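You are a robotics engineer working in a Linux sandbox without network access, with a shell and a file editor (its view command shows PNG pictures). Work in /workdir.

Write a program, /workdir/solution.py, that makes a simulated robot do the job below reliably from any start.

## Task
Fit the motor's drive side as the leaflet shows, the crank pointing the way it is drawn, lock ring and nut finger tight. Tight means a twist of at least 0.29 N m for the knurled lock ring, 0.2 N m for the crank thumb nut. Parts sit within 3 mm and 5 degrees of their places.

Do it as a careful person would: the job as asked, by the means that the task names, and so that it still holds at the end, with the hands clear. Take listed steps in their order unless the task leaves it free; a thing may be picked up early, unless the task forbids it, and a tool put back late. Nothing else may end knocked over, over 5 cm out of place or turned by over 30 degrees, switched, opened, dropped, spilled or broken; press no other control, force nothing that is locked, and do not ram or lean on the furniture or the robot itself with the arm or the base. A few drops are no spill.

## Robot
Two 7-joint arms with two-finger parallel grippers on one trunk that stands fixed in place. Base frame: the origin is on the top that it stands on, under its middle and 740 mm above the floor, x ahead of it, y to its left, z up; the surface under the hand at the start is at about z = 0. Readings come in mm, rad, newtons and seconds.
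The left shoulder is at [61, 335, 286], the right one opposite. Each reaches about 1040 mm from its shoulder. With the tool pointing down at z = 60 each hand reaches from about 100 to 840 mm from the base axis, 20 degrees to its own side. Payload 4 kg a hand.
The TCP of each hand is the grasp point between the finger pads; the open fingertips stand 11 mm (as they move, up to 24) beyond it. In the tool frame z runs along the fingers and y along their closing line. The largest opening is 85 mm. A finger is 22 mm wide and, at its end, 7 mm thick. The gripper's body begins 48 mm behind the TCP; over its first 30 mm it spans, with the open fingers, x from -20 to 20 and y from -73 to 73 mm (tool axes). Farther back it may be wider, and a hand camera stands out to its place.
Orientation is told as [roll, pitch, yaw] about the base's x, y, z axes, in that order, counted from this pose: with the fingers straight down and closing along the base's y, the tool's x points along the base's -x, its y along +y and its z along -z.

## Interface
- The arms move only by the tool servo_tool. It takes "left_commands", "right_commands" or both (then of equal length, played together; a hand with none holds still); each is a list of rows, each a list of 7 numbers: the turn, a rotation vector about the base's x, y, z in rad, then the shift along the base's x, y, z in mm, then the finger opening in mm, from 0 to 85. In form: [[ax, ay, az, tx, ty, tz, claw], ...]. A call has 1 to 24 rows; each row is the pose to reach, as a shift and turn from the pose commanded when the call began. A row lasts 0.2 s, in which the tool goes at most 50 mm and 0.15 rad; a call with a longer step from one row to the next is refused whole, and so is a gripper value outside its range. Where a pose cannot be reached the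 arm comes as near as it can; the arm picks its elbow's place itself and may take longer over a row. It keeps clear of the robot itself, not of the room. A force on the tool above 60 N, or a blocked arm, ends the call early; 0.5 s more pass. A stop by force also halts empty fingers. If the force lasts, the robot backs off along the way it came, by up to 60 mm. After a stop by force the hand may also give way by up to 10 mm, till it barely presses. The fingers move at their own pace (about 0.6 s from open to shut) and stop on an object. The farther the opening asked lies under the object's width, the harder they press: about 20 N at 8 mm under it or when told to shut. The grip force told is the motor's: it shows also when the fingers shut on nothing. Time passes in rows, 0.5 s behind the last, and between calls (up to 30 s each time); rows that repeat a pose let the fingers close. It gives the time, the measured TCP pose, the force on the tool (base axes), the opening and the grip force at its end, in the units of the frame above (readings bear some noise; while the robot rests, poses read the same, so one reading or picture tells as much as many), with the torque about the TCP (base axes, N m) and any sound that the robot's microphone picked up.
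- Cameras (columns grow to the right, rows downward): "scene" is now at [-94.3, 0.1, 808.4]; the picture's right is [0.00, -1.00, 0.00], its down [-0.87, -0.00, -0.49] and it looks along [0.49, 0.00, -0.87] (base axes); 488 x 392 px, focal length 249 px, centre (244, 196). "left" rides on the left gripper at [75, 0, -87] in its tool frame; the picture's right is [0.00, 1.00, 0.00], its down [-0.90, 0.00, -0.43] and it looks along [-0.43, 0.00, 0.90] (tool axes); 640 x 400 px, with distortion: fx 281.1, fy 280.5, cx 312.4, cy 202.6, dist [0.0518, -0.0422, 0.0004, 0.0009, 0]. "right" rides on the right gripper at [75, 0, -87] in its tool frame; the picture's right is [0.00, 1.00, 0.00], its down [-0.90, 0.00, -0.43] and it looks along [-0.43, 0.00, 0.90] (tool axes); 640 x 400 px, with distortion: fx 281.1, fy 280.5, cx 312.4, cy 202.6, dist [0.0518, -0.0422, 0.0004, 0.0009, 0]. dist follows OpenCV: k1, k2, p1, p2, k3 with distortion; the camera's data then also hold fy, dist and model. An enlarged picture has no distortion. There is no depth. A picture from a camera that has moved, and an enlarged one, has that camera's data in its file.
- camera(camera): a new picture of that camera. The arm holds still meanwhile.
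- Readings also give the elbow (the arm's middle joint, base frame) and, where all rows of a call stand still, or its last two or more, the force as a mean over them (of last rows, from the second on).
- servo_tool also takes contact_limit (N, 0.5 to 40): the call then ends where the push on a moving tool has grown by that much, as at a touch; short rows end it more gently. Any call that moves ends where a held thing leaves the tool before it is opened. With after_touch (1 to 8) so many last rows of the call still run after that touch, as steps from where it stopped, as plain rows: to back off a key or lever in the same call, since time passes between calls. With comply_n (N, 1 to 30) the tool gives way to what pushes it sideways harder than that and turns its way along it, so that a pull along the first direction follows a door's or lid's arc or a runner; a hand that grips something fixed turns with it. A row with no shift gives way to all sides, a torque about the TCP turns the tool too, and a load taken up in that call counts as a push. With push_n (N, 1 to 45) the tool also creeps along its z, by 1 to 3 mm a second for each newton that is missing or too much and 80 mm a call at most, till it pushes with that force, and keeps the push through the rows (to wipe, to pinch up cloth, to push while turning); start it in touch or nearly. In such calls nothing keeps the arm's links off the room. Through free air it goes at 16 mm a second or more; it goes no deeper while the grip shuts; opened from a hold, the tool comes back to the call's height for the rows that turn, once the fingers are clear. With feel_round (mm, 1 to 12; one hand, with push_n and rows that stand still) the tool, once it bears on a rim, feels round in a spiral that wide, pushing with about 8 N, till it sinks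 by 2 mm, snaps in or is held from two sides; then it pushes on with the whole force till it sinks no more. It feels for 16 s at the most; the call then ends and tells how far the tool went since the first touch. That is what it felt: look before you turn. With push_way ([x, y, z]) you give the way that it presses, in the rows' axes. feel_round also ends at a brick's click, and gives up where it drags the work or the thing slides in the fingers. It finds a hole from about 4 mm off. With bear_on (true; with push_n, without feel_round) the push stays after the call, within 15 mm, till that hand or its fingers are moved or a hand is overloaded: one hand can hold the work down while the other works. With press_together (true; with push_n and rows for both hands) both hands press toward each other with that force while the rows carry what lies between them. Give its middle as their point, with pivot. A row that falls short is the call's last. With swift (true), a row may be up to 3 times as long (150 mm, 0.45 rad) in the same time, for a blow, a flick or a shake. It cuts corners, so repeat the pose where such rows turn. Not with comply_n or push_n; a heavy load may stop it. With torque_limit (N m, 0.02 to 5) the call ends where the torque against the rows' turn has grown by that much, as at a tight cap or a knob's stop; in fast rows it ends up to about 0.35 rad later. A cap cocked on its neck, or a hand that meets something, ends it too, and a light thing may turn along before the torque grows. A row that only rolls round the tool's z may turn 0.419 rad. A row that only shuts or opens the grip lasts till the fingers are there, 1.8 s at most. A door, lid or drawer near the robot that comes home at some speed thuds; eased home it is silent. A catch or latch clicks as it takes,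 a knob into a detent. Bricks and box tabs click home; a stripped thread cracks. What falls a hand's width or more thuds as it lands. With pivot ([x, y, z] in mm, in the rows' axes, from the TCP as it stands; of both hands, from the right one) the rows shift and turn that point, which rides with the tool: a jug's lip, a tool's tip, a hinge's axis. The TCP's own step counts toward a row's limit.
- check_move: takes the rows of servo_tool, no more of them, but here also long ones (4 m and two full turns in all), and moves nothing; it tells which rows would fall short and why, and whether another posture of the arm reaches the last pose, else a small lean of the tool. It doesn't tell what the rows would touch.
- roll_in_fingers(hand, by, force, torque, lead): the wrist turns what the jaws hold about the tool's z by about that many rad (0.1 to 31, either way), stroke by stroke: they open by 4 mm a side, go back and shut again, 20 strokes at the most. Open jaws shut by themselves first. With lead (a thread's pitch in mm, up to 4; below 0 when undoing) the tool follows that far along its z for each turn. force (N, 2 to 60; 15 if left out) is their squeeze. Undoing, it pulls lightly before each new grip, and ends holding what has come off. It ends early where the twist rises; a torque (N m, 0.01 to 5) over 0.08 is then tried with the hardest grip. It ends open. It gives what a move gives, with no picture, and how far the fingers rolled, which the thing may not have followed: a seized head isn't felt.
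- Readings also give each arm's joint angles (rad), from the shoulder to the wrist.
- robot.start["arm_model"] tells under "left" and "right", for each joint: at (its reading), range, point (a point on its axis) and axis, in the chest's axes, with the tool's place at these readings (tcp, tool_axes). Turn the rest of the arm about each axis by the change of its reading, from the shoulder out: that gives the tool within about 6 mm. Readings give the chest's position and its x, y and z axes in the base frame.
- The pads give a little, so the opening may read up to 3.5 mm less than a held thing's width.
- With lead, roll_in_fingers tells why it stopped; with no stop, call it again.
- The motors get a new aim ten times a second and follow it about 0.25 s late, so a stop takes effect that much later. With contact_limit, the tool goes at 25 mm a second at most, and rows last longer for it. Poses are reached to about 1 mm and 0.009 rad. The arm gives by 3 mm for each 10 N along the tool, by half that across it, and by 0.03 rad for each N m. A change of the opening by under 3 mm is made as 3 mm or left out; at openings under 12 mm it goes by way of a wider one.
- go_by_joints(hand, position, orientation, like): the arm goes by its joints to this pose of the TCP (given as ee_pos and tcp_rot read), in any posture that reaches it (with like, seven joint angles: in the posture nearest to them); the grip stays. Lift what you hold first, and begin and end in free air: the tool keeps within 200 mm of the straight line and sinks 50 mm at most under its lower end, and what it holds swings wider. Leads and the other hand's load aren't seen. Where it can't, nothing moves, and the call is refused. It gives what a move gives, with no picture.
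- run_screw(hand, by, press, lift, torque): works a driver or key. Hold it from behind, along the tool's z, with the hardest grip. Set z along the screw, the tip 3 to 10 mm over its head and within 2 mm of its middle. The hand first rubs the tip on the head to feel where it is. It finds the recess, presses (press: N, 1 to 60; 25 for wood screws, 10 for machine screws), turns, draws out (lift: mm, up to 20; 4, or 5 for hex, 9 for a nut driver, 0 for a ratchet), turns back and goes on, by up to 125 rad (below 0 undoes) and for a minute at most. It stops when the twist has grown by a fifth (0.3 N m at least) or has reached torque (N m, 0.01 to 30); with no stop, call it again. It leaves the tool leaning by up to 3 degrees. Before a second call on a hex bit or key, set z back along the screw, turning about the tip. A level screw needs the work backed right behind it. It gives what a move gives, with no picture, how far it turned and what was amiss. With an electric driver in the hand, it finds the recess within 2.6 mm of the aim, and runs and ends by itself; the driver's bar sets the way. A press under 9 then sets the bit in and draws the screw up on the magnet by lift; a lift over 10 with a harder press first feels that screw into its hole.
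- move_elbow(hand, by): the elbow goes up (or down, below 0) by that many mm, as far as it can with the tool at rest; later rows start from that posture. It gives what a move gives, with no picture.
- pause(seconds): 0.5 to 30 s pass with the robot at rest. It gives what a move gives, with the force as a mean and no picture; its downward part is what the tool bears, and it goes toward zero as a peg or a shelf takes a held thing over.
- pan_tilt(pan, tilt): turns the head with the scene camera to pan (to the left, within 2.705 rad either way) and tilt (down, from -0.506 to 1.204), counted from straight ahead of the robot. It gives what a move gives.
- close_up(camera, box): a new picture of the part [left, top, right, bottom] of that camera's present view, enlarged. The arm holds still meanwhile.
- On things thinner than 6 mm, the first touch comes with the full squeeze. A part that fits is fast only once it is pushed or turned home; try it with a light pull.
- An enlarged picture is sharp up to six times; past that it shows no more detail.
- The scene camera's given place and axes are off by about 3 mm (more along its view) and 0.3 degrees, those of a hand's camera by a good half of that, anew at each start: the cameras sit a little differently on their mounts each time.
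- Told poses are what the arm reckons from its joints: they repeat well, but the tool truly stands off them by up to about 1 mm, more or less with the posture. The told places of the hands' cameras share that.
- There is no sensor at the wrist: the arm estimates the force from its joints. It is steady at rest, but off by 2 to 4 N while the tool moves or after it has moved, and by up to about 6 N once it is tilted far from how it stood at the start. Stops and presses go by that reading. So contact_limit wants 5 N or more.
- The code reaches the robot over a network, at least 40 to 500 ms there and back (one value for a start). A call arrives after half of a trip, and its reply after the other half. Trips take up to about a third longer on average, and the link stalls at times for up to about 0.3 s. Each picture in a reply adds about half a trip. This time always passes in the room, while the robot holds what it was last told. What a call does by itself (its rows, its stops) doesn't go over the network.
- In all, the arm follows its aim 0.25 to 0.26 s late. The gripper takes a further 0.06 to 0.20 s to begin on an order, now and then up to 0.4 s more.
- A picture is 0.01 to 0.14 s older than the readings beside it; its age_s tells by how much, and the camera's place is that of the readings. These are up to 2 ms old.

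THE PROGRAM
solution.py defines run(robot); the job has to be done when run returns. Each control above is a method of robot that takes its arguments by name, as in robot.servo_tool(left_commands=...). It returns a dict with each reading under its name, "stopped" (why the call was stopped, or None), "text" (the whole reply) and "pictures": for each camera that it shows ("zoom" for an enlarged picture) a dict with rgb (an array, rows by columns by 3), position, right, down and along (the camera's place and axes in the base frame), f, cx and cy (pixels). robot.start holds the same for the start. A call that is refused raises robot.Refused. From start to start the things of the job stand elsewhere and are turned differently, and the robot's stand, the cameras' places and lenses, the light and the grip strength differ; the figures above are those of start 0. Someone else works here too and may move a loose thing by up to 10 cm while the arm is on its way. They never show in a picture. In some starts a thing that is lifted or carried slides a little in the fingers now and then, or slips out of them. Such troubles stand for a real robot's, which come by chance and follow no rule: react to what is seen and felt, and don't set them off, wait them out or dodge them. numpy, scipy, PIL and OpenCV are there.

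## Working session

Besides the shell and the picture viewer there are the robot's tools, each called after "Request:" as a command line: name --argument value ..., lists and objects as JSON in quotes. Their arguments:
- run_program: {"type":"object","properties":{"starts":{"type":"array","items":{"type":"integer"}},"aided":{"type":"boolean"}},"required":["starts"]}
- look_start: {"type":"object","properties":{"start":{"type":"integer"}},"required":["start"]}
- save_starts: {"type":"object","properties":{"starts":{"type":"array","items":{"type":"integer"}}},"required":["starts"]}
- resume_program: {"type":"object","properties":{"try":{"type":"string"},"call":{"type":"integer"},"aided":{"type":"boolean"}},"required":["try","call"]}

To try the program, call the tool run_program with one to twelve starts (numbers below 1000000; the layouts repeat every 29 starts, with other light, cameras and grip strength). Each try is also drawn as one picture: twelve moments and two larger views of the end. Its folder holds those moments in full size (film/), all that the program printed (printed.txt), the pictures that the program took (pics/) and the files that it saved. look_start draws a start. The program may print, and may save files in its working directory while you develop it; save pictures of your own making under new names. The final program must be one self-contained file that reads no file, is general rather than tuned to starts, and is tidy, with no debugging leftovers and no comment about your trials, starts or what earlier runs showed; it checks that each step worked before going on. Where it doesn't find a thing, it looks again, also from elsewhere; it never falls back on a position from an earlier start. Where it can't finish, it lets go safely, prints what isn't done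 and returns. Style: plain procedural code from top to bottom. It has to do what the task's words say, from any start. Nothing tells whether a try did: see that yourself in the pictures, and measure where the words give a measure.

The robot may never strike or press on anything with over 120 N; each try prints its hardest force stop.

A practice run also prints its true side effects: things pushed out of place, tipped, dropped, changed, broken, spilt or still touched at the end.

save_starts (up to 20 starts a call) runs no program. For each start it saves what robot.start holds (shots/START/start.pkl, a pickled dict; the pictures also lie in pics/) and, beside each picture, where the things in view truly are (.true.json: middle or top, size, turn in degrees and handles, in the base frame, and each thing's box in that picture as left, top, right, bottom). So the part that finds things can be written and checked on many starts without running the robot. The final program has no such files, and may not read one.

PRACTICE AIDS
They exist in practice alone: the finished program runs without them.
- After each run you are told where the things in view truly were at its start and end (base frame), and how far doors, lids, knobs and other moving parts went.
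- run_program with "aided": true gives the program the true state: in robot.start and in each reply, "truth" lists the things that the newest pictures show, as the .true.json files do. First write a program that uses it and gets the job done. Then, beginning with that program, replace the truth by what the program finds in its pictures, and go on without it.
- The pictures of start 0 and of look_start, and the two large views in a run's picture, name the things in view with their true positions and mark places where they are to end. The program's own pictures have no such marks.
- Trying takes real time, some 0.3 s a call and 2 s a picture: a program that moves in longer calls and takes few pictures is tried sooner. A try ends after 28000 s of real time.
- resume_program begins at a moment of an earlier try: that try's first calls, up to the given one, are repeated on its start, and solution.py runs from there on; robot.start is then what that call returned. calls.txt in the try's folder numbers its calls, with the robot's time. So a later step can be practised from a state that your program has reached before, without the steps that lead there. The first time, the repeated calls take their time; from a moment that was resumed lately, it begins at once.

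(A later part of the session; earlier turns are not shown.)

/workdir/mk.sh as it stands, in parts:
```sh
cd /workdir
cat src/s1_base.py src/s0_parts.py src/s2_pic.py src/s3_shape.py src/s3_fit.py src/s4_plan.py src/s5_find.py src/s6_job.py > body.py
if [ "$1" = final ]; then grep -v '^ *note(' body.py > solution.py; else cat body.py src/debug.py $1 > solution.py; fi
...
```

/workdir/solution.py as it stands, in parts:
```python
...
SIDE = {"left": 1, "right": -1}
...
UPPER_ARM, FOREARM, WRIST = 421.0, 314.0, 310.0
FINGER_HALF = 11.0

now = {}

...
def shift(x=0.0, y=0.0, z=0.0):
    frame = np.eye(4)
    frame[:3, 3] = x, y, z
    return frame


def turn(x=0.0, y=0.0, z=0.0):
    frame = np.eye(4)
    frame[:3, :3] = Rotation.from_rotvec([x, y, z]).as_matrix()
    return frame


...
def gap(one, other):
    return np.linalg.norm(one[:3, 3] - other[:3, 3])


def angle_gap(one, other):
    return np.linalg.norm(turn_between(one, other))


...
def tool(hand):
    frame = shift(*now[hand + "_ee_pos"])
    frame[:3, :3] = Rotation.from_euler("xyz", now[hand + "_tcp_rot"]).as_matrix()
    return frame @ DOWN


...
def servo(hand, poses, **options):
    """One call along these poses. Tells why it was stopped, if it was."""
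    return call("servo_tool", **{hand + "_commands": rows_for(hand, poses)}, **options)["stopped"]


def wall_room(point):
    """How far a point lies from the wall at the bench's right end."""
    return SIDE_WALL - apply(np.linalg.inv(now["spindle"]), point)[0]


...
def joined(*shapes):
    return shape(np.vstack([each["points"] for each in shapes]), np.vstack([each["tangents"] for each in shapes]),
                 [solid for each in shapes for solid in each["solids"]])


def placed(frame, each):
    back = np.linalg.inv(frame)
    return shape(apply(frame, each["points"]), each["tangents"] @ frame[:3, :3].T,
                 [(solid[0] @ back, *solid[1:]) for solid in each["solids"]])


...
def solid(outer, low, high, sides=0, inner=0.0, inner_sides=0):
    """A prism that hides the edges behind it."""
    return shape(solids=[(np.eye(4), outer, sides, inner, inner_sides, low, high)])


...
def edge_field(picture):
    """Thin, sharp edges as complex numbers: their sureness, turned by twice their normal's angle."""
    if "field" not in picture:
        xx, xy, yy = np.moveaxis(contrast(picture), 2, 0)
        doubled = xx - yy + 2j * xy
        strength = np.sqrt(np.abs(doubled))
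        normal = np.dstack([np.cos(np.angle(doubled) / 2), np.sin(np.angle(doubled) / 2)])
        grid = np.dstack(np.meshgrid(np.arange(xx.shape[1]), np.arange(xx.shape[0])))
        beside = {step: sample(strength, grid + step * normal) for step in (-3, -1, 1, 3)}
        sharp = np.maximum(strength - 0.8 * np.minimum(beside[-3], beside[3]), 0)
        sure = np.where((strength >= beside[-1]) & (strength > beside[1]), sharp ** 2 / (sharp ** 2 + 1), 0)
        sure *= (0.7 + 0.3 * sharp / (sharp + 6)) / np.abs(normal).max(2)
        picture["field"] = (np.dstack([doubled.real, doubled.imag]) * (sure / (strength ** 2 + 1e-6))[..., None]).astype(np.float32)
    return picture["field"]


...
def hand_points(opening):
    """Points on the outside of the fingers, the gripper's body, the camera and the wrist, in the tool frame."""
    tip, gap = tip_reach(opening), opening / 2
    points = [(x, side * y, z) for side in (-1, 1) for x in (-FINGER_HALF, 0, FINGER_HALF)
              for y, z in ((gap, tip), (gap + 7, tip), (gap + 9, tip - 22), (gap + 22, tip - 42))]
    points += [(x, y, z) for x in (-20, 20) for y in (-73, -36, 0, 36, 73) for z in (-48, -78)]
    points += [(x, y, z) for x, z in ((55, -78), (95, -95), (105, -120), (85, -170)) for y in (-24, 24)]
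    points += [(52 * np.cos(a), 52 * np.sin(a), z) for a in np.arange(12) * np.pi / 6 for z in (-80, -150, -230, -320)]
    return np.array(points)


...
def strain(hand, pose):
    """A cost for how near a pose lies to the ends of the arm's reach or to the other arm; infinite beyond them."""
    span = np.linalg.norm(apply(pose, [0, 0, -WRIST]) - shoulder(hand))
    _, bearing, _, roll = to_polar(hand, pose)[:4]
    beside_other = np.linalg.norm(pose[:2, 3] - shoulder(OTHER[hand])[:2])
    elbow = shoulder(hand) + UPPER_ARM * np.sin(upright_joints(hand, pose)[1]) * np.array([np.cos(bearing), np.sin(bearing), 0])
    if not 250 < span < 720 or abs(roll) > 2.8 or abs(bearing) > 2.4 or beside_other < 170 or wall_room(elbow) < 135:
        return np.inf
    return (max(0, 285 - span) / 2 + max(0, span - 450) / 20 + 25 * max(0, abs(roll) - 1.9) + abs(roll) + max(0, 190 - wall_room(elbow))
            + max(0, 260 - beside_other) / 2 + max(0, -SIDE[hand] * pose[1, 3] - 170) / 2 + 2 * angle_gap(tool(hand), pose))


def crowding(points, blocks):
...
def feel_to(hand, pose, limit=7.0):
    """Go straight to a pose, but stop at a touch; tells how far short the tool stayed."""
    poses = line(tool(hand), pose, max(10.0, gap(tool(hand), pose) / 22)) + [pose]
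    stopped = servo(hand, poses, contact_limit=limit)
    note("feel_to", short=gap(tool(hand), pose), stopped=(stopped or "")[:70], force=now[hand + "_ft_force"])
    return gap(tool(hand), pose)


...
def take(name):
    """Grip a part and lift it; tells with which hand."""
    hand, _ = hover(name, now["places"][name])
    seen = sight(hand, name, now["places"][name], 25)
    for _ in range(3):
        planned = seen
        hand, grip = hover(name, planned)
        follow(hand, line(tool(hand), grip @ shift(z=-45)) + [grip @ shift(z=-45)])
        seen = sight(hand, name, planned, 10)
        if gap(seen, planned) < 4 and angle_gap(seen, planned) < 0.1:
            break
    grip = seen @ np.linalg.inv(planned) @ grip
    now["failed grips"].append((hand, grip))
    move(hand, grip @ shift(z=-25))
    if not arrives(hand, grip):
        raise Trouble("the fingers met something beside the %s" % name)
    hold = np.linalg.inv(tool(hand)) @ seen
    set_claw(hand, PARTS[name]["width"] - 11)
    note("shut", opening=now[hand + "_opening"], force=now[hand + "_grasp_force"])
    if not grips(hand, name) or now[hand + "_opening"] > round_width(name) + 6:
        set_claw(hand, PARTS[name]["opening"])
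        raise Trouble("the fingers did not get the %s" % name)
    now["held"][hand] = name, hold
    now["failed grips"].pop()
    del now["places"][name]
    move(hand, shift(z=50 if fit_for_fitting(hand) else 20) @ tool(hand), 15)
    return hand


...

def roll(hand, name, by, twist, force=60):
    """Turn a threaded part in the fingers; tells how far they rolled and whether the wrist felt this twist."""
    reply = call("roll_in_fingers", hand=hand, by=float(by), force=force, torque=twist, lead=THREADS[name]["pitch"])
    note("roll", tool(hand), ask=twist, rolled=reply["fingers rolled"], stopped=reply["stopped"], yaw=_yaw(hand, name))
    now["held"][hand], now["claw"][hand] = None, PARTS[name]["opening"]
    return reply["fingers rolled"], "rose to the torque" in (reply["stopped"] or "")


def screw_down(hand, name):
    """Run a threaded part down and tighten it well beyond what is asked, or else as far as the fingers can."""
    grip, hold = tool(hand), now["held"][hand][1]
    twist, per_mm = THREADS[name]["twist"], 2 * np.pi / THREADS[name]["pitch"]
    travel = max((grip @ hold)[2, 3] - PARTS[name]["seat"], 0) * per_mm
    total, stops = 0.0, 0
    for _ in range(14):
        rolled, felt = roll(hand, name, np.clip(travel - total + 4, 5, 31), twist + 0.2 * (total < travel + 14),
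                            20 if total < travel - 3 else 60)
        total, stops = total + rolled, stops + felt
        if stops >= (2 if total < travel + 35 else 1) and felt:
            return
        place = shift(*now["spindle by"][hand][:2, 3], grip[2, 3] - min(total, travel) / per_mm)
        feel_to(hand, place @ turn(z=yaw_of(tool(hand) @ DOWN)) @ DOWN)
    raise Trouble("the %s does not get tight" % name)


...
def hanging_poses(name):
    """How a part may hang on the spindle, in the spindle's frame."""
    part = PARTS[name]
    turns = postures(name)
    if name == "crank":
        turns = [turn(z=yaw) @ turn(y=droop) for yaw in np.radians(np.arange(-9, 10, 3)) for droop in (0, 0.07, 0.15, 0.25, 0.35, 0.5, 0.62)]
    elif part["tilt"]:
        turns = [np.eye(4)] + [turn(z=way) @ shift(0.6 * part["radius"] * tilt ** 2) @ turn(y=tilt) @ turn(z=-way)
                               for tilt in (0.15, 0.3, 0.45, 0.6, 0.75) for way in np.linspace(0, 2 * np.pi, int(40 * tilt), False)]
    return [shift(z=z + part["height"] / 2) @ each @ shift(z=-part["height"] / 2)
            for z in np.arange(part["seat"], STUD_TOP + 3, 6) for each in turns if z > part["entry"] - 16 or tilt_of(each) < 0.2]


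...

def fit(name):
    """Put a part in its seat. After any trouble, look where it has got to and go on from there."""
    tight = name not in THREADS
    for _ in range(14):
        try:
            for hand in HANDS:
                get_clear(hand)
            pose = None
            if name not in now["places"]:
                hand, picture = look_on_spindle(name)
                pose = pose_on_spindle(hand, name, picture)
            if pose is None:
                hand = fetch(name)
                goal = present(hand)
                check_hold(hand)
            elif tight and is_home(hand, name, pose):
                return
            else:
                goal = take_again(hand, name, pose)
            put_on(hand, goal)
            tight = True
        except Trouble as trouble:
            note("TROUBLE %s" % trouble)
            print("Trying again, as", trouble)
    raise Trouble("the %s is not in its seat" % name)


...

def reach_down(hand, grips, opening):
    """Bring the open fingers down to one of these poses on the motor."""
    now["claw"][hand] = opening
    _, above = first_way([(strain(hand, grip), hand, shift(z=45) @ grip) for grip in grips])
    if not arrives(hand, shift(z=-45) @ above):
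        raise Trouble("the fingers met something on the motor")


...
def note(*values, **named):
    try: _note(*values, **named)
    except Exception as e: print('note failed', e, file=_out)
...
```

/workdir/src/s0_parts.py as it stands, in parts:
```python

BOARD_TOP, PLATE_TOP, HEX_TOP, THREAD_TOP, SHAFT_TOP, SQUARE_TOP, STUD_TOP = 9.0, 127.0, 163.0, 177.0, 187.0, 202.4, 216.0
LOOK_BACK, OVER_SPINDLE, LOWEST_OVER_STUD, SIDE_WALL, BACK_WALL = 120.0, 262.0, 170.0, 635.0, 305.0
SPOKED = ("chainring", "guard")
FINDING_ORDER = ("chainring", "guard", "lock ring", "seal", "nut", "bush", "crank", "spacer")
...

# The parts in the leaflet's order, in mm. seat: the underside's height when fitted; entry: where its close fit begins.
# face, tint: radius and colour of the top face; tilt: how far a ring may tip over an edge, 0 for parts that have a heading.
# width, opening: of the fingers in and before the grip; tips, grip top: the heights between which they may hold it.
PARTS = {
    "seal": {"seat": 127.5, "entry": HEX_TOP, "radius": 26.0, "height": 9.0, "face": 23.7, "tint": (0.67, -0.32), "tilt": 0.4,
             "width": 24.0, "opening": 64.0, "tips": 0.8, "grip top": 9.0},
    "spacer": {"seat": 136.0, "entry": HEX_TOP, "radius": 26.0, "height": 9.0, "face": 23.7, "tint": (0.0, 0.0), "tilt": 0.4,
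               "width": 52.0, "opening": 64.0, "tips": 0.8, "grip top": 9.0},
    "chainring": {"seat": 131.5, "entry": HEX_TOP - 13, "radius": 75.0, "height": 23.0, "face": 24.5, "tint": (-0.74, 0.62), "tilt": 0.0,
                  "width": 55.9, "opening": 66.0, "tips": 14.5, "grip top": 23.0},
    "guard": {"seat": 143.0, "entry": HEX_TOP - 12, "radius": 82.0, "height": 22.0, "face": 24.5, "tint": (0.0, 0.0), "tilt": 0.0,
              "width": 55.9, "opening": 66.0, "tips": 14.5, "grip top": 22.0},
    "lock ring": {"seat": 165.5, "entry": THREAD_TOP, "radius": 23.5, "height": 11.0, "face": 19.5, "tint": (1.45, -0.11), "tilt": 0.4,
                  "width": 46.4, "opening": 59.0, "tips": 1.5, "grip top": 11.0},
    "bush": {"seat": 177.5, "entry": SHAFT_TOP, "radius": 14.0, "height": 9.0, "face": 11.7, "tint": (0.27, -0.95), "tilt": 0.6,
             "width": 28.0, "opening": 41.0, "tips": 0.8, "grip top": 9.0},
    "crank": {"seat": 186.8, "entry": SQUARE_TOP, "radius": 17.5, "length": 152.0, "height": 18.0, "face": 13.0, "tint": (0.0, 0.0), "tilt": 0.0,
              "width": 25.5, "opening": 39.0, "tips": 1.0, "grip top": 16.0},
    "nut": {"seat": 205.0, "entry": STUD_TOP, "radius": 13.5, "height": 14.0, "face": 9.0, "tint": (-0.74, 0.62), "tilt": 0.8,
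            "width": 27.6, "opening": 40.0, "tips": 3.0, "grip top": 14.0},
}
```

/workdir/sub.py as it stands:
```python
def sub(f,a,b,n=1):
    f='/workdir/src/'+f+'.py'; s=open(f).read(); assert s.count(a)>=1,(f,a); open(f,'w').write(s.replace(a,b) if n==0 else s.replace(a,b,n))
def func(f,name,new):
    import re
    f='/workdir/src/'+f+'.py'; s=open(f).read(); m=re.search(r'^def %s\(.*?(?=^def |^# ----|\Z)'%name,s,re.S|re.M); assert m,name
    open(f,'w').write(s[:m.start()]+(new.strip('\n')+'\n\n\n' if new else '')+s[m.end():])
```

```bash
cd /workdir && cp -r src src_054 && cat > e2.py <<'EOF'
from sub import *
import re
def rd(n): return open('src/%s.py'%n).read()
def wr(n,s): open('src/%s.py'%n,'w').write(s)
s=rd('s6_job')
s=s.replace('def roll(hand','def twist_part(hand').replace('= roll(hand,','= twist_part(hand,')
s=s.replace('''twist + 0.2 * (total < travel + 14),
                            20 if''','''twist + 0.2 * (total < travel + 14),
                                  20 if''')
s=s.replace('def fit(name)','def install(name)').replace('            fit(name)\n','            install(name)\n')
s=s.replace('fit_for_fitting','sits_square')
s=s.replace('def reach_down(hand, grips, opening)','def reach_down(hand, poses, opening)').replace('[(strain(hand, grip), hand, shift(z=45) @ grip) for grip in grips]','[(strain(hand, pose), hand, shift(z=45) @ pose) for pose in poses]')
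s=s.replace('''    stopped = servo(hand, poses, contact_limit=limit)
    note("feel_to", short=gap(tool(hand), pose), stopped=(stopped or "")[:70],''','''    servo(hand, poses, contact_limit=limit)
    note("feel_to", short=gap(tool(hand), pose), stopped=(now["stopped"] or "")[:70],''')
s=s.replace('''        turns = [turn(z=yaw) @ turn(y=droop) for yaw in np.radians(np.arange(-9, 10, 3)) for droop in (0, 0.07, 0.15, 0.25, 0.35, 0.5, 0.62)]
''','''        turns = [turn(z=yaw) @ turn(y=droop) for yaw in np.radians(np.arange(-9, 10, 3))
                 for droop in (0, 0.07, 0.15, 0.25, 0.35, 0.5, 0.62)]
''')
wr('s6_job',s)
s=rd('s3_shape')
s=s.replace('[solid for each in shapes for solid in each["solids"]]','[prism for each in shapes for prism in each["solids"]]').replace('[(solid[0] @ back, *solid[1:]) for solid in each["solids"]]','[(prism[0] @ back, *prism[1:]) for prism in each["solids"]]')
wr('s3_shape',s)
s=rd('s4_plan')
s=s.replace('tip, gap = tip_reach','tip, half = tip_reach').replace('((gap, tip), (gap + 7, tip), (gap + 9, tip - 22), (gap + 22, tip - 42))','((half, tip), (half + 7, tip), (half + 9, tip - 22), (half + 22, tip - 42))')
s=s.replace('''    return (max(0, 285 - span) / 2 + max(0, span - 450) / 20 + 25 * max(0, abs(roll) - 1.9) + abs(roll) + max(0, 190 - wall_room(elbow))
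            + max(0, 260 - beside_other) / 2 + max(0, -SIDE[hand] * pose[1, 3] - 170) / 2 + 2 * angle_gap(tool(hand), pose))
''','''    return (max(0, 285 - span) / 2 + max(0, span - 450) / 20 + 25 * max(0, abs(roll) - 1.9) + abs(roll)
            + max(0, 190 - wall_room(elbow)) + max(0, 260 - beside_other) / 2 + max(0, -SIDE[hand] * pose[1, 3] - 170) / 2
            + 2 * angle_gap(tool(hand), pose))
''')
wr('s4_plan',s)
# constants go to the head of the file
base=rd('s1_base'); parts=rd('s0_parts').strip('\n')
parts=parts[:parts.index('PARTS = {')]+'''PARTS = {
    "seal": {"seat": 127.5, "entry": HEX_TOP, "radius": 26.0, "height": 9.0, "face": 23.7, "tint": (0.67, -0.32),
             "tilt": 0.4, "width": 24.0, "opening": 64.0, "tips": 0.8, "grip top": 9.0},
    "spacer": {"seat": 136.0, "entry": HEX_TOP, "radius": 26.0, "height": 9.0, "face": 23.7, "tint": (0.0, 0.0),
               "tilt": 0.4, "width": 52.0, "opening": 64.0, "tips": 0.8, "grip top": 9.0},
    "chainring": {"seat": 131.5, "entry": HEX_TOP - 13, "radius": 75.0, "height": 23.0, "face": 24.5, "tint": (-0.74, 0.62),
                  "tilt": 0.0, "width": 55.9, "opening": 66.0, "tips": 14.5, "grip top": 23.0},
    "guard": {"seat": 143.0, "entry": HEX_TOP - 12, "radius": 82.0, "height": 22.0, "face": 24.5, "tint": (0.0, 0.0),
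              "tilt": 0.0, "width": 55.9, "opening": 66.0, "tips": 14.5, "grip top": 22.0},
    "lock ring": {"seat": 165.5, "entry": THREAD_TOP, "radius": 23.5, "height": 11.0, "face": 19.5, "tint": (1.45, -0.11),
                  "tilt": 0.4, "width": 46.4, "opening": 59.0, "tips": 1.5, "grip top": 11.0},
    "bush": {"seat": 177.5, "entry": SHAFT_TOP, "radius": 14.0, "height": 9.0, "face": 11.7, "tint": (0.27, -0.95),
             "tilt": 0.6, "width": 28.0, "opening": 41.0, "tips": 0.8, "grip top": 9.0},
    "crank": {"seat": 186.8, "entry": SQUARE_TOP, "radius": 17.5, "height": 18.0, "face": 13.0, "tint": (0.0, 0.0),
              "tilt": 0.0, "width": 25.5, "opening": 39.0, "tips": 1.0, "grip top": 16.0, "length": 152.0},
    "nut": {"seat": 205.0, "entry": STUD_TOP, "radius": 13.5, "height": 14.0, "face": 9.0, "tint": (-0.74, 0.62),
            "tilt": 0.8, "width": 27.6, "opening": 40.0, "tips": 3.0, "grip top": 14.0},
}'''
old={}; exec(rd('s0_parts'),old)
parts=parts.replace('''BOARD_TOP, PLATE_TOP, HEX_TOP, THREAD_TOP, SHAFT_TOP, SQUARE_TOP, STUD_TOP = 9.0, 127.0, 163.0, 177.0, 187.0, 202.4, 216.0
LOOK_BACK, OVER_SPINDLE, LOWEST_OVER_STUD, SIDE_WALL, BACK_WALL = 120.0, 262.0, 170.0, 635.0, 305.0
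''','''# Heights of the board, the motor's plate and the spindle's steps, and the walls' distances from the spindle.
BOARD_TOP, PLATE_TOP, HEX_TOP, THREAD_TOP, SHAFT_TOP, SQUARE_TOP, STUD_TOP = 9.0, 127.0, 163.0, 177.0, 187.0, 202.4, 216.0
SIDE_WALL, BACK_WALL = 635.0, 305.0
# How far from a grip the hand stops to look, and how high the TCP stays over the spindle and, at the least, round it.
LOOK_BACK, OVER_SPINDLE, LOWEST_OVER_STUD = 120.0, 262.0, 170.0

''').replace("in the leaflet's order, in mm.","in the leaflet's order.")
new={}; exec(parts,new); assert new['PARTS']==old['PARTS']
base=base.replace('FINGER_HALF = 11.0\n\nnow = {}','FINGER_HALF = 11.0\n\n'+parts+'\n\n# The newest readings, and what is known of the things and of what the hands hold.\nnow = {}')
wr('s1_base',base)
import os; os.remove('src/s0_parts.py')
for n in 's1_base s2_pic s3_shape s3_fit s4_plan s5_find s6_job'.split():
    wr(n,rd(n).strip('\n')+'\n'+('' if n=='s6_job' else '\n\n'))
s=rd('s3_fit')
s=s.replace('''        sure *= (0.7 + 0.3 * sharp / (sharp + 6)) / np.abs(normal).max(2)
        picture["field"] = (np.dstack([doubled.real, doubled.imag]) * (sure / (strength ** 2 + 1e-6))[..., None]).astype(np.float32)
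''','''        sure *= (0.7 + 0.3 * sharp / (sharp + 6)) / np.abs(normal).max(2) / (strength ** 2 + 1e-6)
        picture["field"] = (np.dstack([doubled.real, doubled.imag]) * sure[..., None]).astype(np.float32)
''')
wr('s3_fit',s)
EOF
python3 e2.py && sed -i 's# src/s0_parts.py##' mk.sh && sh mk.sh final && python3 lint.py && awk '{ if (length($0)>132) print FNR": "length($0) }' solution.py; grep -n "s0_parts" *.py *.sh | head; grep -n "twist_part\|install(" solution.py; sh mk.sh
```

```text
unused top: {'run'}
858: 133
913: 136
1099: 133
1267: 133
e2.py:34:base=rd('s1_base'); parts=rd('s0_parts').strip('\n')
e2.py:53:old={}; exec(rd('s0_parts'),old)
e2.py:66:import os; os.remove('src/s0_parts.py')
1235:def twist_part(hand, name, by, twist, force=60):
1249:        rolled, felt = twist_part(hand, name, np.clip(travel - total + 4, 5, 31), twist + 0.2 * (total < travel + 14),
1395:def install(name):
1457:        _, felt = twist_part(hand, "nut", 3, THREADS["nut"]["twist"])
1487:            install(name)
```

Request:
run_program --starts '[1163,1169,1170,1171,1172,1173,1174,1175,1177,1178,1179,1180]'

```text
start 1163: the program ran to its end; ended at 1224 s after 347 calls; force stops 0; side effects: none; picture: runs/055_start1163/film.png
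truly, at the start (base frame, mm): dust seal middle [207.0, 569.0, 5.0], turned -169.0 degrees; chainring spacer middle [286.0, 146.0, 14.0], turned 134.0 degrees; dished chainring middle [415.0, 425.0, 21.0], turned -78.0 degrees; chain guard middle [430.0, -119.0, 20.0], turned 145.0 degrees; spindle bush middle [143.0, -164.0, 5.0], turned 132.0 degrees; short crank middle [275.0, 351.0, 18.0], turned -90.0 degrees; knurled lock ring middle [152.0, 110.0, 6.0], turned 27.0 degrees; crank thumb nut middle [220.0, 326.0, 7.0], turned -13.0 degrees; cradled motor middle [405.0, 195.0, 113.0], turned -90.0 degrees; drive kit board middle [375.0, 190.0, 5.0], turned -90.0 degrees; motor leaflet middle [631.0, 445.0, 133.0], turned -91.0 degrees
truly, at the end (base frame, mm): dust seal middle [405.0, 166.0, 131.0], turned -173.0 degrees; chainring spacer middle [405.0, 165.0, 140.0], turned 126.0 degrees; dished chainring middle [404.0, 165.0, 143.0], turned -91.0 degrees; chain guard middle [404.0, 165.0, 154.0], turned -151.0 degrees; short crank middle [404.0, 91.0, 196.0], turned -90.0 degrees; knurled lock ring middle [404.0, 165.0, 171.0], turned 3.0 degrees; crank thumb nut middle [404.0, 165.0, 212.0], turned -125.0 degrees; motor leaflet middle [631.0, 445.0, 133.0], turned -91.0 degrees; cradled motor middle [405.0, 195.0, 113.0], turned -91.0 degrees
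Trying again, as the spacer is not where it was
The drive side is fitted and tight.
END fitted 8 t 1224 real 2666 cpu 66

start 1169: the program ran to its end; ended at 1114 s after 394 calls; force stops 0; side effects: none; picture: runs/055_start1169/film.png
truly, at the start (base frame, mm): dust seal middle [177.0, 342.0, 14.0], turned 2.0 degrees; chainring spacer middle [118.0, -22.0, 9.0], turned 113.0 degrees; dished chainring middle [315.0, 325.0, 21.0], turned -78.0 degrees; chain guard middle [343.0, -177.0, 20.0], turned 79.0 degrees; spindle bush middle [185.0, -172.0, 14.0], turned -74.0 degrees; short crank middle [175.0, 127.0, 18.0], turned -94.0 degrees; knurled lock ring middle [188.0, -109.0, 15.0], turned 76.0 degrees; crank thumb nut middle [94.0, -114.0, 7.0], turned -158.0 degrees; motor leaflet middle [528.0, 354.0, 133.0], turned -89.0 degrees; cradled motor middle [305.0, 94.0, 113.0], turned -90.0 degrees; drive kit board middle [275.0, 90.0, 5.0], turned -90.0 degrees
truly, at the end (base frame, mm): dished chainring middle [305.0, 66.0, 143.0], turned -90.0 degrees; chain guard middle [305.0, 66.0, 154.0], turned 149.0 degrees; short crank middle [305.0, -9.0, 196.0], turned -90.0 degrees; knurled lock ring middle [305.0, 65.0, 171.0], turned 58.0 degrees; crank thumb nut middle [305.0, 65.0, 212.0], turned 151.0 degrees; motor leaflet middle [528.0, 354.0, 133.0], turned -89.0 degrees; cradled motor middle [305.0, 95.0, 113.0], turned -90.0 degrees
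The drive side is fitted and tight.
END fitted 8 t 1114 real 2531 cpu 48

start 1170: the program ran to its end; ended at 788 s after 337 calls; force stops 0; side effects: none; picture: runs/055_start1170/film.png
truly, at the start (base frame, mm): dust seal middle [237.0, 327.0, 13.0], turned 6.0 degrees; chainring spacer middle [271.0, -119.0, 14.0], turned 87.0 degrees; dished chainring middle [400.0, 270.0, 21.0], turned 180.0 degrees; chain guard middle [415.0, -245.0, 20.0], turned -107.0 degrees; spindle bush middle [182.0, -362.0, 5.0], turned -97.0 degrees; short crank middle [211.0, 137.0, 16.0], turned -176.0 degrees; knurled lock ring middle [252.0, -210.0, 15.0], turned 162.0 degrees; crank thumb nut middle [241.0, 31.0, 16.0], turned 133.0 degrees; cradled motor middle [405.0, -5.0, 113.0], turned -90.0 degrees; motor leaflet middle [625.0, 260.0, 133.0], turned -90.0 degrees; drive kit board middle [375.0, -10.0, 5.0], turned -90.0 degrees
truly, at the end (base frame, mm): dust seal middle [405.0, -35.0, 131.0], turned -37.0 degrees; chainring spacer middle [405.0, -35.0, 140.0], turned 85.0 degrees; dished chainring middle [405.0, -35.0, 143.0], turned -150.0 degrees; chain guard middle [405.0, -35.0, 154.0], turned -90.0 degrees; short crank middle [405.0, -109.0, 196.0], turned -90.0 degrees; knurled lock ring middle [405.0, -35.0, 171.0], turned 135.0 degrees; crank thumb nut middle [405.0, -35.0, 212.0], turned 70.0 degrees; motor leaflet middle [625.0, 260.0, 133.0], turned -90.0 degrees; cradled motor middle [405.0, -6.0, 113.0], turned -90.0 degrees
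Trying again, as the left arm was stopped: stopped in row 11 (left hand): the held thing left the tool; the commanded pose is now the measured one
The drive side is fitted and tight.
END fitted 8 t 788 real 1751 cpu 58

start 1171: the program ran to its end; ended at 1094 s after 375 calls; force stops 0; side effects: none; picture: runs/055_start1171/film.png
truly, at the start (base frame, mm): dust seal middle [258.0, 314.0, 10.0], turned 139.0 degrees; chainring spacer middle [224.0, -81.0, 14.0], turned -104.0 degrees; dished chainring middle [365.0, 175.0, 21.0], turned -78.0 degrees; chain guard middle [431.0, -359.0, 20.0], turned 27.0 degrees; spindle bush middle [216.0, -349.0, 14.0], turned -32.0 degrees; short crank middle [117.0, 145.0, 14.0], turned 165.0 degrees; knurled lock ring middle [172.0, -271.0, 11.0], turned -95.0 degrees; crank thumb nut middle [97.0, -158.0, 7.0], turned -161.0 degrees; cradled motor middle [355.0, -55.0, 113.0], turned -90.0 degrees; motor leaflet middle [579.0, 145.0, 133.0], turned -90.0 degrees; drive kit board middle [325.0, -60.0, 5.0], turned -90.0 degrees
truly, at the end (base frame, mm): dust seal middle [355.0, -84.0, 131.0], turned 82.0 degrees; chainring spacer middle [355.0, -85.0, 140.0], turned -120.0 degrees; dished chainring middle [355.0, -85.0, 143.0], turned -151.0 degrees; chain guard middle [355.0, -85.0, 154.0], turned 29.0 degrees; spindle bush middle [355.0, -85.0, 182.0], turned 11.0 degrees; short crank middle [355.0, -159.0, 196.0], turned -90.0 degrees; knurled lock ring middle [355.0, -85.0, 171.0], turned -131.0 degrees; crank thumb nut middle [355.0, -85.0, 212.0], turned -130.0 degrees; motor leaflet middle [579.0, 145.0, 133.0], turned -90.0 degrees
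Trying again, as the left arm was stopped: stopped in row 1 (left hand): the held thing left the tool; the commanded pose is now the measured one
Trying again, as the right arm was stopped: stopped in row 4 (right hand): the held thing left the tool; the commanded pose is now the measured one
The drive side is fitted and tight.
END fitted 8 t 1093 real 2351 cpu 72

start 1172: the program ran to its end; ended at 996 s after 368 calls; force stops 0; side effects: none; picture: runs/055_start1172/film.png
truly, at the start (base frame, mm): dust seal middle [229.0, 382.0, 14.0], turned -81.0 degrees; chainring spacer middle [164.0, 22.0, 5.0], turned 7.0 degrees; dished chainring middle [365.0, 275.0, 21.0], turned -78.0 degrees; chain guard middle [394.0, -199.0, 20.0], turned -107.0 degrees; spindle bush middle [176.0, -304.0, 5.0], turned -173.0 degrees; short crank middle [162.0, 172.0, 9.0], turned -88.0 degrees; knurled lock ring middle [233.0, -56.0, 15.0], turned -67.0 degrees; crank thumb nut middle [91.0, -58.0, 7.0], turned 10.0 degrees; cradled motor middle [355.0, 44.0, 113.0], turned -90.0 degrees; motor leaflet middle [575.0, 310.0, 133.0], turned -90.0 degrees; drive kit board middle [325.0, 40.0, 5.0], turned -90.0 degrees
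truly, at the end (base frame, mm): dust seal middle [355.0, 16.0, 131.0], turned -5.0 degrees; chainring spacer middle [355.0, 15.0, 140.0], turned 7.0 degrees; dished chainring middle [355.0, 15.0, 143.0], turned -91.0 degrees; chain guard middle [355.0, 15.0, 154.0], turned -91.0 degrees; short crank middle [354.0, -59.0, 196.0], turned -90.0 degrees; knurled lock ring middle [355.0, 15.0, 171.0], turned -75.0 degrees; crank thumb nut middle [355.0, 15.0, 212.0], turned 57.0 degrees; motor leaflet middle [575.0, 310.0, 133.0], turned -90.0 degrees; cradled motor middle [355.0, 45.0, 113.0], turned -90.0 degrees
Trying again, as the seal slipped out
Trying again, as the fingers met something beside the bush
Trying again, as the crank is not where it was
The drive side is fitted and tight.
END fitted 8 t 996 real 2169 cpu 57

start 1173: the program ran to its end; ended at 1147 s after 351 calls; force stops 0; side effects: none; picture: runs/055_start1173/film.png
truly, at the start (base frame, mm): dust seal middle [229.0, 338.0, 10.0], turned 92.0 degrees; chainring spacer middle [251.0, -140.0, 14.0], turned -113.0 degrees; dished chainring middle [431.0, 303.0, 21.0], turned 90.0 degrees; chain guard middle [432.0, -257.0, 20.0], turned -90.0 degrees; spindle bush middle [237.0, -338.0, 12.0], turned -88.0 degrees; short crank middle [226.0, 177.0, 17.0], turned -146.0 degrees; knurled lock ring middle [232.0, -223.0, 12.0], turned -91.0 degrees; crank thumb nut middle [233.0, -47.0, 12.0], turned -135.0 degrees; cradled motor middle [405.0, -5.0, 113.0], turned -90.0 degrees; drive kit board middle [375.0, -10.0, 5.0], turned -90.0 degrees; motor leaflet middle [625.0, 260.0, 133.0], turned -90.0 degrees
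truly, at the end (base frame, mm): dust seal middle [405.0, -34.0, 131.0], turned 141.0 degrees; chainring spacer middle [405.0, -35.0, 140.0], turned -113.0 degrees; dished chainring middle [405.0, -35.0, 143.0], turned 89.0 degrees; chain guard middle [405.0, -35.0, 154.0], turned -31.0 degrees; spindle bush middle [405.0, -35.0, 182.0], turned -43.0 degrees; short crank middle [405.0, -109.0, 196.0], turned -90.0 degrees; knurled lock ring middle [405.0, -35.0, 171.0], turned -155.0 degrees; crank thumb nut middle [405.0, -35.0, 212.0], turned -148.0 degrees; motor leaflet middle [625.0, 260.0, 133.0], turned -90.0 degrees; cradled motor middle [405.0, -5.0, 113.0], turned -90.0 degrees
The drive side is fitted and tight.
END fitted 8 t 1146 real 2517 cpu 51

start 1174: the program ran to its end; ended at 1922 s after 603 calls; force stops 0; side effects: none; picture: runs/055_start1174/film.png
truly, at the start (base frame, mm): dust seal middle [276.0, 310.0, 14.0], turned -100.0 degrees; chainring spacer middle [132.0, -81.0, 5.0], turned 32.0 degrees; dished chainring middle [423.0, 274.0, 21.0], turned -95.0 degrees; chain guard middle [419.0, -293.0, 20.0], turned -166.0 degrees; spindle bush middle [246.0, -355.0, 14.0], turned -14.0 degrees; short crank middle [142.0, 182.0, 9.0], turned 111.0 degrees; knurled lock ring middle [280.0, -225.0, 15.0], turned 90.0 degrees; crank thumb nut middle [297.0, 58.0, 16.0], turned -159.0 degrees; cradled motor middle [405.0, -5.0, 113.0], turned -90.0 degrees; motor leaflet middle [625.0, 260.0, 133.0], turned -90.0 degrees; drive kit board middle [375.0, -10.0, 5.0], turned -90.0 degrees
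truly, at the end (base frame, mm): dust seal middle [405.0, -35.0, 131.0], turned -54.0 degrees; chainring spacer middle [405.0, -35.0, 140.0], turned 33.0 degrees; dished chainring middle [405.0, -35.0, 143.0], turned -91.0 degrees; chain guard middle [405.0, -35.0, 154.0], turned -151.0 degrees; short crank middle [403.0, -109.0, 196.0], turned -92.0 degrees; knurled lock ring middle [405.0, -35.0, 171.0], turned 78.0 degrees; crank thumb nut middle [405.0, -35.0, 212.0], turned 88.0 degrees; motor leaflet middle [625.0, 260.0, 133.0], turned -90.0 degrees; cradled motor middle [405.0, -5.0, 113.0], turned -91.0 degrees
Trying again, as the seal slipped out
Trying again, as the crank is not centred under a tight nut
Trying again, as the crank is not centred under a tight nut
Stopped, as the crank is not centred under a tight nut. Not done: the last check of crank and nut.
END fitted 8 t 1922 real 4338 cpu 52

start 1175: the program ran to its end; ended at 1051 s after 344 calls; force stops 0; side effects: none; picture: runs/055_start1175/film.png
truly, at the start (base frame, mm): dust seal middle [266.0, 441.0, 14.0], turned -126.0 degrees; chainring spacer middle [238.0, -94.0, 13.0], turned -85.0 degrees; dished chainring middle [415.0, 325.0, 21.0], turned -78.0 degrees; chain guard middle [407.0, -209.0, 20.0], turned 75.0 degrees; spindle bush middle [151.0, -262.0, 5.0], turned 66.0 degrees; short crank middle [248.0, 243.0, 18.0], turned 117.0 degrees; knurled lock ring middle [184.0, 42.0, 6.0], turned 120.0 degrees; crank thumb nut middle [174.0, -65.0, 7.0], turned 31.0 degrees; cradled motor middle [405.0, 94.0, 113.0], turned -90.0 degrees; drive kit board middle [375.0, 90.0, 5.0], turned -90.0 degrees; motor leaflet middle [627.0, 363.0, 133.0],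 turned -91.0 degrees
truly, at the end (base frame, mm): dust seal middle [405.0, 65.0, 131.0], turned -173.0 degrees; dished chainring middle [405.0, 65.0, 143.0], turned -91.0 degrees; chain guard middle [405.0, 65.0, 154.0], turned 89.0 degrees; short crank middle [404.0, -9.0, 196.0], turned -91.0 degrees; knurled lock ring middle [405.0, 65.0, 171.0], turned 106.0 degrees; crank thumb nut middle [405.0, 65.0, 212.0], turned -31.0 degrees; motor leaflet middle [627.0, 363.0, 133.0], turned -91.0 degrees; cradled motor middle [405.0, 95.0, 113.0], turned -90.0 degrees
The drive side is fitted and tight.
END fitted 8 t 1051 real 2343 cpu 46

start 1177: the program ran to its end; ended at 1150 s after 388 calls; force stops 0; side effects: none; picture: runs/055_start1177/film.png
truly, at the start (base frame, mm): dust seal middle [100.0, 202.0, 5.0], turned -89.0 degrees; chainring spacer middle [199.0, -94.0, 14.0], turned -38.0 degrees; dished chainring middle [365.0, 175.0, 21.0], turned -78.0 degrees; chain guard middle [412.0, -364.0, 20.0], turned 17.0 degrees; spindle bush middle [271.0, -308.0, 14.0], turned 108.0 degrees; short crank middle [225.0, 101.0, 18.0], turned -90.0 degrees; knurled lock ring middle [178.0, -262.0, 11.0], turned 90.0 degrees; crank thumb nut middle [149.0, 135.0, 7.0], turned 168.0 degrees; cradled motor middle [355.0, -55.0, 113.0], turned -90.0 degrees; motor leaflet middle [576.0, 203.0, 133.0], turned -90.0 degrees; drive kit board middle [325.0, -60.0, 5.0], turned -90.0 degrees
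truly, at the end (base frame, mm): chainring spacer middle [355.0, -85.0, 140.0], turned -38.0 degrees; dished chainring middle [355.0, -85.0, 143.0], turned -91.0 degrees; chain guard middle [355.0, -85.0, 154.0], turned 27.0 degrees; spindle bush middle [355.0, -85.0, 182.0], turned 32.0 degrees; short crank middle [355.0, -159.0, 196.0], turned -90.0 degrees; knurled lock ring middle [355.0, -85.0, 171.0], turned 24.0 degrees; crank thumb nut middle [355.0, -85.0, 212.0], turned 101.0 degrees; motor leaflet middle [576.0, 203.0, 133.0], turned -90.0 degrees
Trying again, as the seal is not where it was
Trying again, as the guard slipped out
Trying again, as the right arm was stopped: stopped in row 12 (right hand): the held thing left the tool; the commanded pose is now the measured one
The drive side is fitted and tight.
END fitted 8 t 1150 real 2712 cpu 60

start 1178: the program ran to its end; ended at 2150 s after 1326 calls; force stops 0; side effects: none; picture: runs/055_start1178/film.png
truly, at the start (base frame, mm): dust seal middle [242.0, 191.0, 14.0], turned 63.0 degrees; chainring spacer middle [176.0, -187.0, 5.0], turned 17.0 degrees; dished chainring middle [415.0, 175.0, 21.0], turned -78.0 degrees; chain guard middle [419.0, -369.0, 20.0], turned -82.0 degrees; spindle bush middle [242.0, -371.0, 14.0], turned 167.0 degrees; short crank middle [237.0, 38.0, 18.0], turned 66.0 degrees; knurled lock ring middle [230.0, -285.0, 12.0], turned -120.0 degrees; crank thumb nut middle [280.0, -136.0, 16.0], turned -61.0 degrees; cradled motor middle [405.0, -56.0, 113.0], turned -90.0 degrees; motor leaflet middle [631.0, 204.0, 133.0], turned -91.0 degrees; drive kit board middle [375.0, -60.0, 5.0], turned -90.0 degrees
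truly, at the end (base frame, mm): dust seal middle [405.0, -85.0, 131.0], turned 68.0 degrees; chainring spacer middle [405.0, -85.0, 140.0], turned 21.0 degrees; dished chainring middle [405.0, -85.0, 143.0], turned -91.0 degrees; chain guard middle [405.0, -85.0, 154.0], turned -31.0 degrees; spindle bush middle [294.0, -445.0, 14.0], turned -166.0 degrees; short crank middle [235.0, 38.0, 17.0], turned 67.0 degrees; knurled lock ring middle [405.0, -85.0, 171.0], turned 179.0 degrees; crank thumb nut middle [280.0, -136.0, 16.0], turned -61.0 degrees; motor leaflet middle [631.0, 204.0, 133.0], turned -91.0 degrees
Trying again, as the seal slipped out
Trying again, as the right arm was stopped: stopped in row 6 (right hand): the held thing left the tool; the commanded pose is now the measured one
Trying again, as the bush is not where it was
Trying again, as the bush is not where it was
Trying again, as the bush is not to be seen
Trying again, as the bush is not to be seen
Trying again, as the bush is not to be seen
Trying again, as the bush is not to be seen
Trying again, as the bush is not to be seen
Trying again, as the bush is not to be seen
Trying again, as the bush is not to be seen
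Trying again, as the bush is not to be seen
Trying again, as the bush is not to be seen
Trying again, as the bush is not to be seen
Trying again, as the bush is not to be seen
Stopped, as the bush is not in its seat. Not done: bush, crank, nut.
END fitted 5 t 2150 real 3864 cpu 179

start 1179: the program ran to its end; ended at 1025 s after 322 calls; force stops 0; side effects: none; picture: runs/055_start1179/film.png
truly, at the start (base frame, mm): dust seal middle [184.0, 268.0, 5.0], turned 158.0 degrees; chainring spacer middle [167.0, -170.0, 5.0], turned 140.0 degrees; dished chainring middle [412.0, 254.0, 21.0], turned -178.0 degrees; chain guard middle [463.0, -328.0, 20.0], turned -15.0 degrees; spindle bush middle [331.0, -354.0, 14.0], turned 64.0 degrees; short crank middle [223.0, 158.0, 17.0], turned 10.0 degrees; knurled lock ring middle [165.0, -64.0, 6.0], turned -75.0 degrees; crank thumb nut middle [300.0, -71.0, 16.0], turned -103.0 degrees; cradled motor middle [405.0, -6.0, 113.0], turned -90.0 degrees; drive kit board middle [375.0, -10.0, 5.0], turned -90.0 degrees; motor leaflet middle [625.0, 260.0, 133.0], turned -90.0 degrees
truly, at the end (base frame, mm): dust seal middle [405.0, -35.0, 131.0], turned 112.0 degrees; chainring spacer middle [405.0, -36.0, 140.0], turned 140.0 degrees; dished chainring middle [405.0, -35.0, 143.0], turned -151.0 degrees; chain guard middle [405.0, -35.0, 154.0], turned 29.0 degrees; spindle bush middle [405.0, -35.0, 182.0], turned 63.0 degrees; short crank middle [405.0, -109.0, 196.0], turned -90.0 degrees; knurled lock ring middle [405.0, -35.0, 171.0], turned -93.0 degrees; crank thumb nut middle [405.0, -35.0, 212.0], turned -169.0 degrees; motor leaflet middle [625.0, 260.0, 133.0], turned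 -90.0 degrees; cradled motor middle [405.0, -6.0, 113.0], turned -90.0 degrees
The drive side is fitted and tight.
END fitted 8 t 1025 real 2350 cpu 45

start 1180: the program ran to its end; ended at 1104 s after 323 calls; force stops 0; side effects: none; picture: runs/055_start1180/film.png
truly, at the start (base frame, mm): dust seal middle [238.0, 404.0, 10.0], turned 15.0 degrees; chainring spacer middle [260.0, -99.0, 14.0], turned -82.0 degrees; dished chainring middle [414.0, 340.0, 21.0], turned -99.0 degrees; chain guard middle [449.0, -260.0, 20.0], turned -112.0 degrees; spindle bush middle [212.0, -201.0, 5.0], turned 49.0 degrees; short crank middle [279.0, 193.0, 18.0], turned -176.0 degrees; knurled lock ring middle [176.0, -130.0, 6.0], turned -105.0 degrees; crank thumb nut middle [250.0, 61.0, 16.0], turned -166.0 degrees; cradled motor middle [405.0, 45.0, 113.0], turned -90.0 degrees; drive kit board middle [375.0, 40.0, 5.0], turned -90.0 degrees; motor leaflet middle [625.0, 310.0, 133.0], turned -90.0 degrees
truly, at the end (base frame, mm): dust seal middle [405.0, 15.0, 131.0], turned -18.0 degrees; chainring spacer middle [406.0, 15.0, 140.0], turned -83.0 degrees; dished chainring middle [405.0, 15.0, 143.0], turned -151.0 degrees; chain guard middle [405.0, 15.0, 154.0], turned -91.0 degrees; spindle bush middle [405.0, 15.0, 182.0], turned 49.0 degrees; short crank middle [404.0, -59.0, 196.0], turned -90.0 degrees; knurled lock ring middle [405.0, 15.0, 171.0], turned -122.0 degrees; crank thumb nut middle [405.0, 15.0, 212.0], turned 141.0 degrees; motor leaflet middle [625.0, 310.0, 133.0], turned -90.0 degrees; cradled motor middle [405.0, 44.0, 113.0], turned -91.0 degrees
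Trying again, as the lock ring is not where it was
The drive side is fitted and tight.
END fitted 8 t 1104 real 2467 cpu 51
```

```bash
cd /workdir; cat nt.sh; grep -n "roll\|crank turn\|TROUBLE\|shut" runs/055_start1174/notes.txt | cut -c1-260 | sed 's/tilt([^)]*)//; s/stopped=/ /' | tail -62
```

```text
# nt.sh run pattern [width]
R=$(ls -d runs/*$1|tail -1); grep -E "${2:-.}" $R/notes.txt | grep -v ' check ' | sed 's/kept=.*| true/| true/' | sed 's/stopped=stopped in row \([0-9]*\) ([a-z]* hand): the force on the tool changed by as muc[h]*/TOUCH/; s/ colour=True//' | cut -c1-${3:-200}
103:543 #39 roll [404.3 -35.9 187.1]  yaw 37.8 ask=0.29 rolled=0.02  the twist at the wrist rose to the torque asked for yaw=None 
110:565 #42 shut opening=28.10 force=21.40 
118:586 #44 shut opening=28.10 force=21.80 
130:620 #50 shut opening=26.80 force=21.90 
142:655 #56 shut opening=27.60 force=20.90 
148:734 #59 roll [404.2 -34.8 236.8]  yaw 6.2 ask=0.40 rolled=17.98  None yaw=None 
150:796 #59 roll [404.0 -34.6 233.2]  yaw 6.3 ask=0.40 rolled=12.57  None yaw=None 
152:858 #59 roll [404.8 -35.2 231.0]  yaw 63.9 ask=0.40 rolled=11.57  None yaw=None 
154:898 #59 roll [404.7 -34.6 231.9]  yaw 138.7 ask=0.40 rolled=4.99  None yaw=None 
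156:925 #59 roll [405.0 -35.0 230.6]  yaw 33.0 ask=0.40 rolled=4.99  None yaw=None 
158:965 #59 roll [404.6 -34.9 231.4]  yaw 108.0 ask=0.40 rolled=4.99  None yaw=None 
160:1007 #59 roll [405.2 -34.7 232.0]  yaw -177.2 ask=0.20 rolled=4.99  None yaw=None 
162:1036 #59 roll [404.8 -35.1 231.4]  yaw 77.3 ask=0.20 rolled=4.99  None yaw=None 
164:1093 #59 roll [404.7 -34.7 230.5]  yaw 151.1 ask=0.20 rolled=4.99  None yaw=None 
166:1123 #59 roll [404.5 -35.5 230.4]  yaw 45.5 ask=0.20 rolled=4.99  None yaw=None 
168:1176 #59 roll [405.1 -35.6 232.1]  yaw 119.2 ask=0.20 rolled=4.99  None yaw=None 
170:1217 #59 roll [405.4 -35.4 231.3]  yaw 73.1 ask=0.20 rolled=4.99  None yaw=None 
172:1234 #59 roll [403.9 -35.3 230.2]  yaw 37.7 ask=0.20 rolled=0.63  the twist at the wrist rose to the torque asked for yaw=None 
174:1252 #61 crank turn [404.7 -35.3 186.2]  yaw -93.4 0.55 
177:1278 #61 roll [404.7 -34.4 231.9]  yaw 98.6 ask=0.20 rolled=3.00  None yaw=None 
179:1288 #62 crank turn [404.8 -35.3 186.4]  yaw -91.5 0.55 
182:1315 #62 roll [404.8 -34.6 230.9]  yaw 98.5 ask=0.20 rolled=3.00  None yaw=None 
184:1325 #63 crank turn [404.8 -35.2 186.3]  yaw -90.9 0.54 
186:1344 #63 roll [404.5 -33.7 230.8]  yaw 98.3 ask=0.20 rolled=3.00  None yaw=None 
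188:1354 #64 crank turn [404.8 -35.2 186.3]  yaw -92.4 0.53 
191:1380 #64 roll [405.3 -35.2 231.0]  yaw 98.4 ask=0.20 rolled=3.00  None yaw=None 
193:1390 #65 crank turn [404.6 -35.3 186.3]  yaw -90.4 0.53 
195:1406 #65 roll [404.7 -34.5 231.7]  yaw 98.6 ask=0.20 rolled=3.00  None yaw=None 
197:1416 #66 crank turn [404.6 -35.2 186.2]  yaw -91.5 0.54 
200:1441 #66 roll [404.6 -34.5 230.6]  yaw 98.7 ask=0.20 rolled=3.00  None yaw=None 
202:1451 #67 crank turn [404.8 -35.2 186.3]  yaw -90.0 0.54 
204:1469 #67 roll [404.9 -35.1 231.5]  yaw 98.4 ask=0.20 rolled=3.00  None yaw=None 
206:1471 #67 TROUBLE the crank is not centred under a tight nut 
207:1479 #68 crank turn [404.9 -35.0 186.6]  yaw -91.2 0.53 
210:1504 #68 roll [404.7 -35.5 230.7]  yaw 98.3 ask=0.20 rolled=3.00  None yaw=None 
212:1514 #69 crank turn [404.9 -35.1 186.4]  yaw -91.0 0.54 
214:1529 #69 roll [404.8 -35.4 231.7]  yaw 98.7 ask=0.20 rolled=3.00  None yaw=None 
216:1540 #70 crank turn [405.0 -35.2 186.3]  yaw -91.9 0.54 
219:1564 #70 roll [404.8 -35.1 231.0]  yaw 98.4 ask=0.20 rolled=3.00  None yaw=None 
221:1575 #71 crank turn [404.9 -35.2 186.3]  yaw -90.5 0.54 
223:1592 #71 roll [404.9 -35.5 231.5]  yaw 98.7 ask=0.20 rolled=3.00  None yaw=None 
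225:1602 #72 crank turn [405.0 -35.1 186.3]  yaw -91.6 0.54 
228:1628 #72 roll [404.7 -33.9 231.0]  yaw 98.4 ask=0.20 rolled=3.00  None yaw=None 
230:1638 #73 crank turn [405.0 -35.1 186.1]  yaw -90.0 0.55 
232:1655 #73 roll [404.8 -34.8 231.1]  yaw 98.4 ask=0.20 rolled=3.00  None yaw=None 
234:1665 #74 crank turn [405.0 -35.1 186.2]  yaw -91.0 0.54 
236:1687 #74 roll [404.6 -35.1 231.4]  yaw -148.5 ask=0.20 rolled=1.03  the twist at the wrist rose to the torque asked for yaw=None 
238:1690 #74 TROUBLE the crank is not centred under a tight nut 
239:1693 #75 crank turn [404.8 -34.9 186.1]  yaw -91.4 0.55 
242:1729 #75 roll [405.0 -35.3 230.9]  yaw 99.0 ask=0.20 rolled=3.00  None yaw=None 
244:1739 #76 crank turn [405.0 -35.3 186.5]  yaw -90.9 0.55 
246:1755 #76 roll [404.8 -34.7 230.9]  yaw 98.3 ask=0.20 rolled=3.00  None yaw=None 
248:1766 #77 crank turn [404.9 -35.1 186.4]  yaw -91.7 0.54 
251:1801 #77 roll [405.4 -36.8 230.5]  yaw 99.5 ask=0.20 rolled=3.00  None yaw=None 
253:1811 #78 crank turn [405.0 -35.0 186.4]  yaw -90.7 0.54 
255:1827 #78 roll [404.4 -34.1 231.2]  yaw 98.8 ask=0.20 rolled=3.00  None yaw=None 
257:1838 #79 crank turn [405.0 -35.2 186.4]  yaw -91.5 0.54 
260:1863 #79 roll [406.0 -35.9 231.4]  yaw 98.5 ask=0.20 rolled=3.00  None yaw=None 
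262:1873 #80 crank turn [405.2 -35.2 186.4]  yaw -90.2 0.55 
264:1890 #80 roll [404.7 -34.7 231.8]  yaw 98.3 ask=0.20 rolled=3.00  None yaw=None 
266:1900 #81 crank turn [404.9 -35.1 186.3]  yaw -90.9 0.55 
268:1916 #81 roll [404.9 -35.1 231.1]  yaw 98.6 ask=0.20 rolled=3.00  None yaw=None 
```

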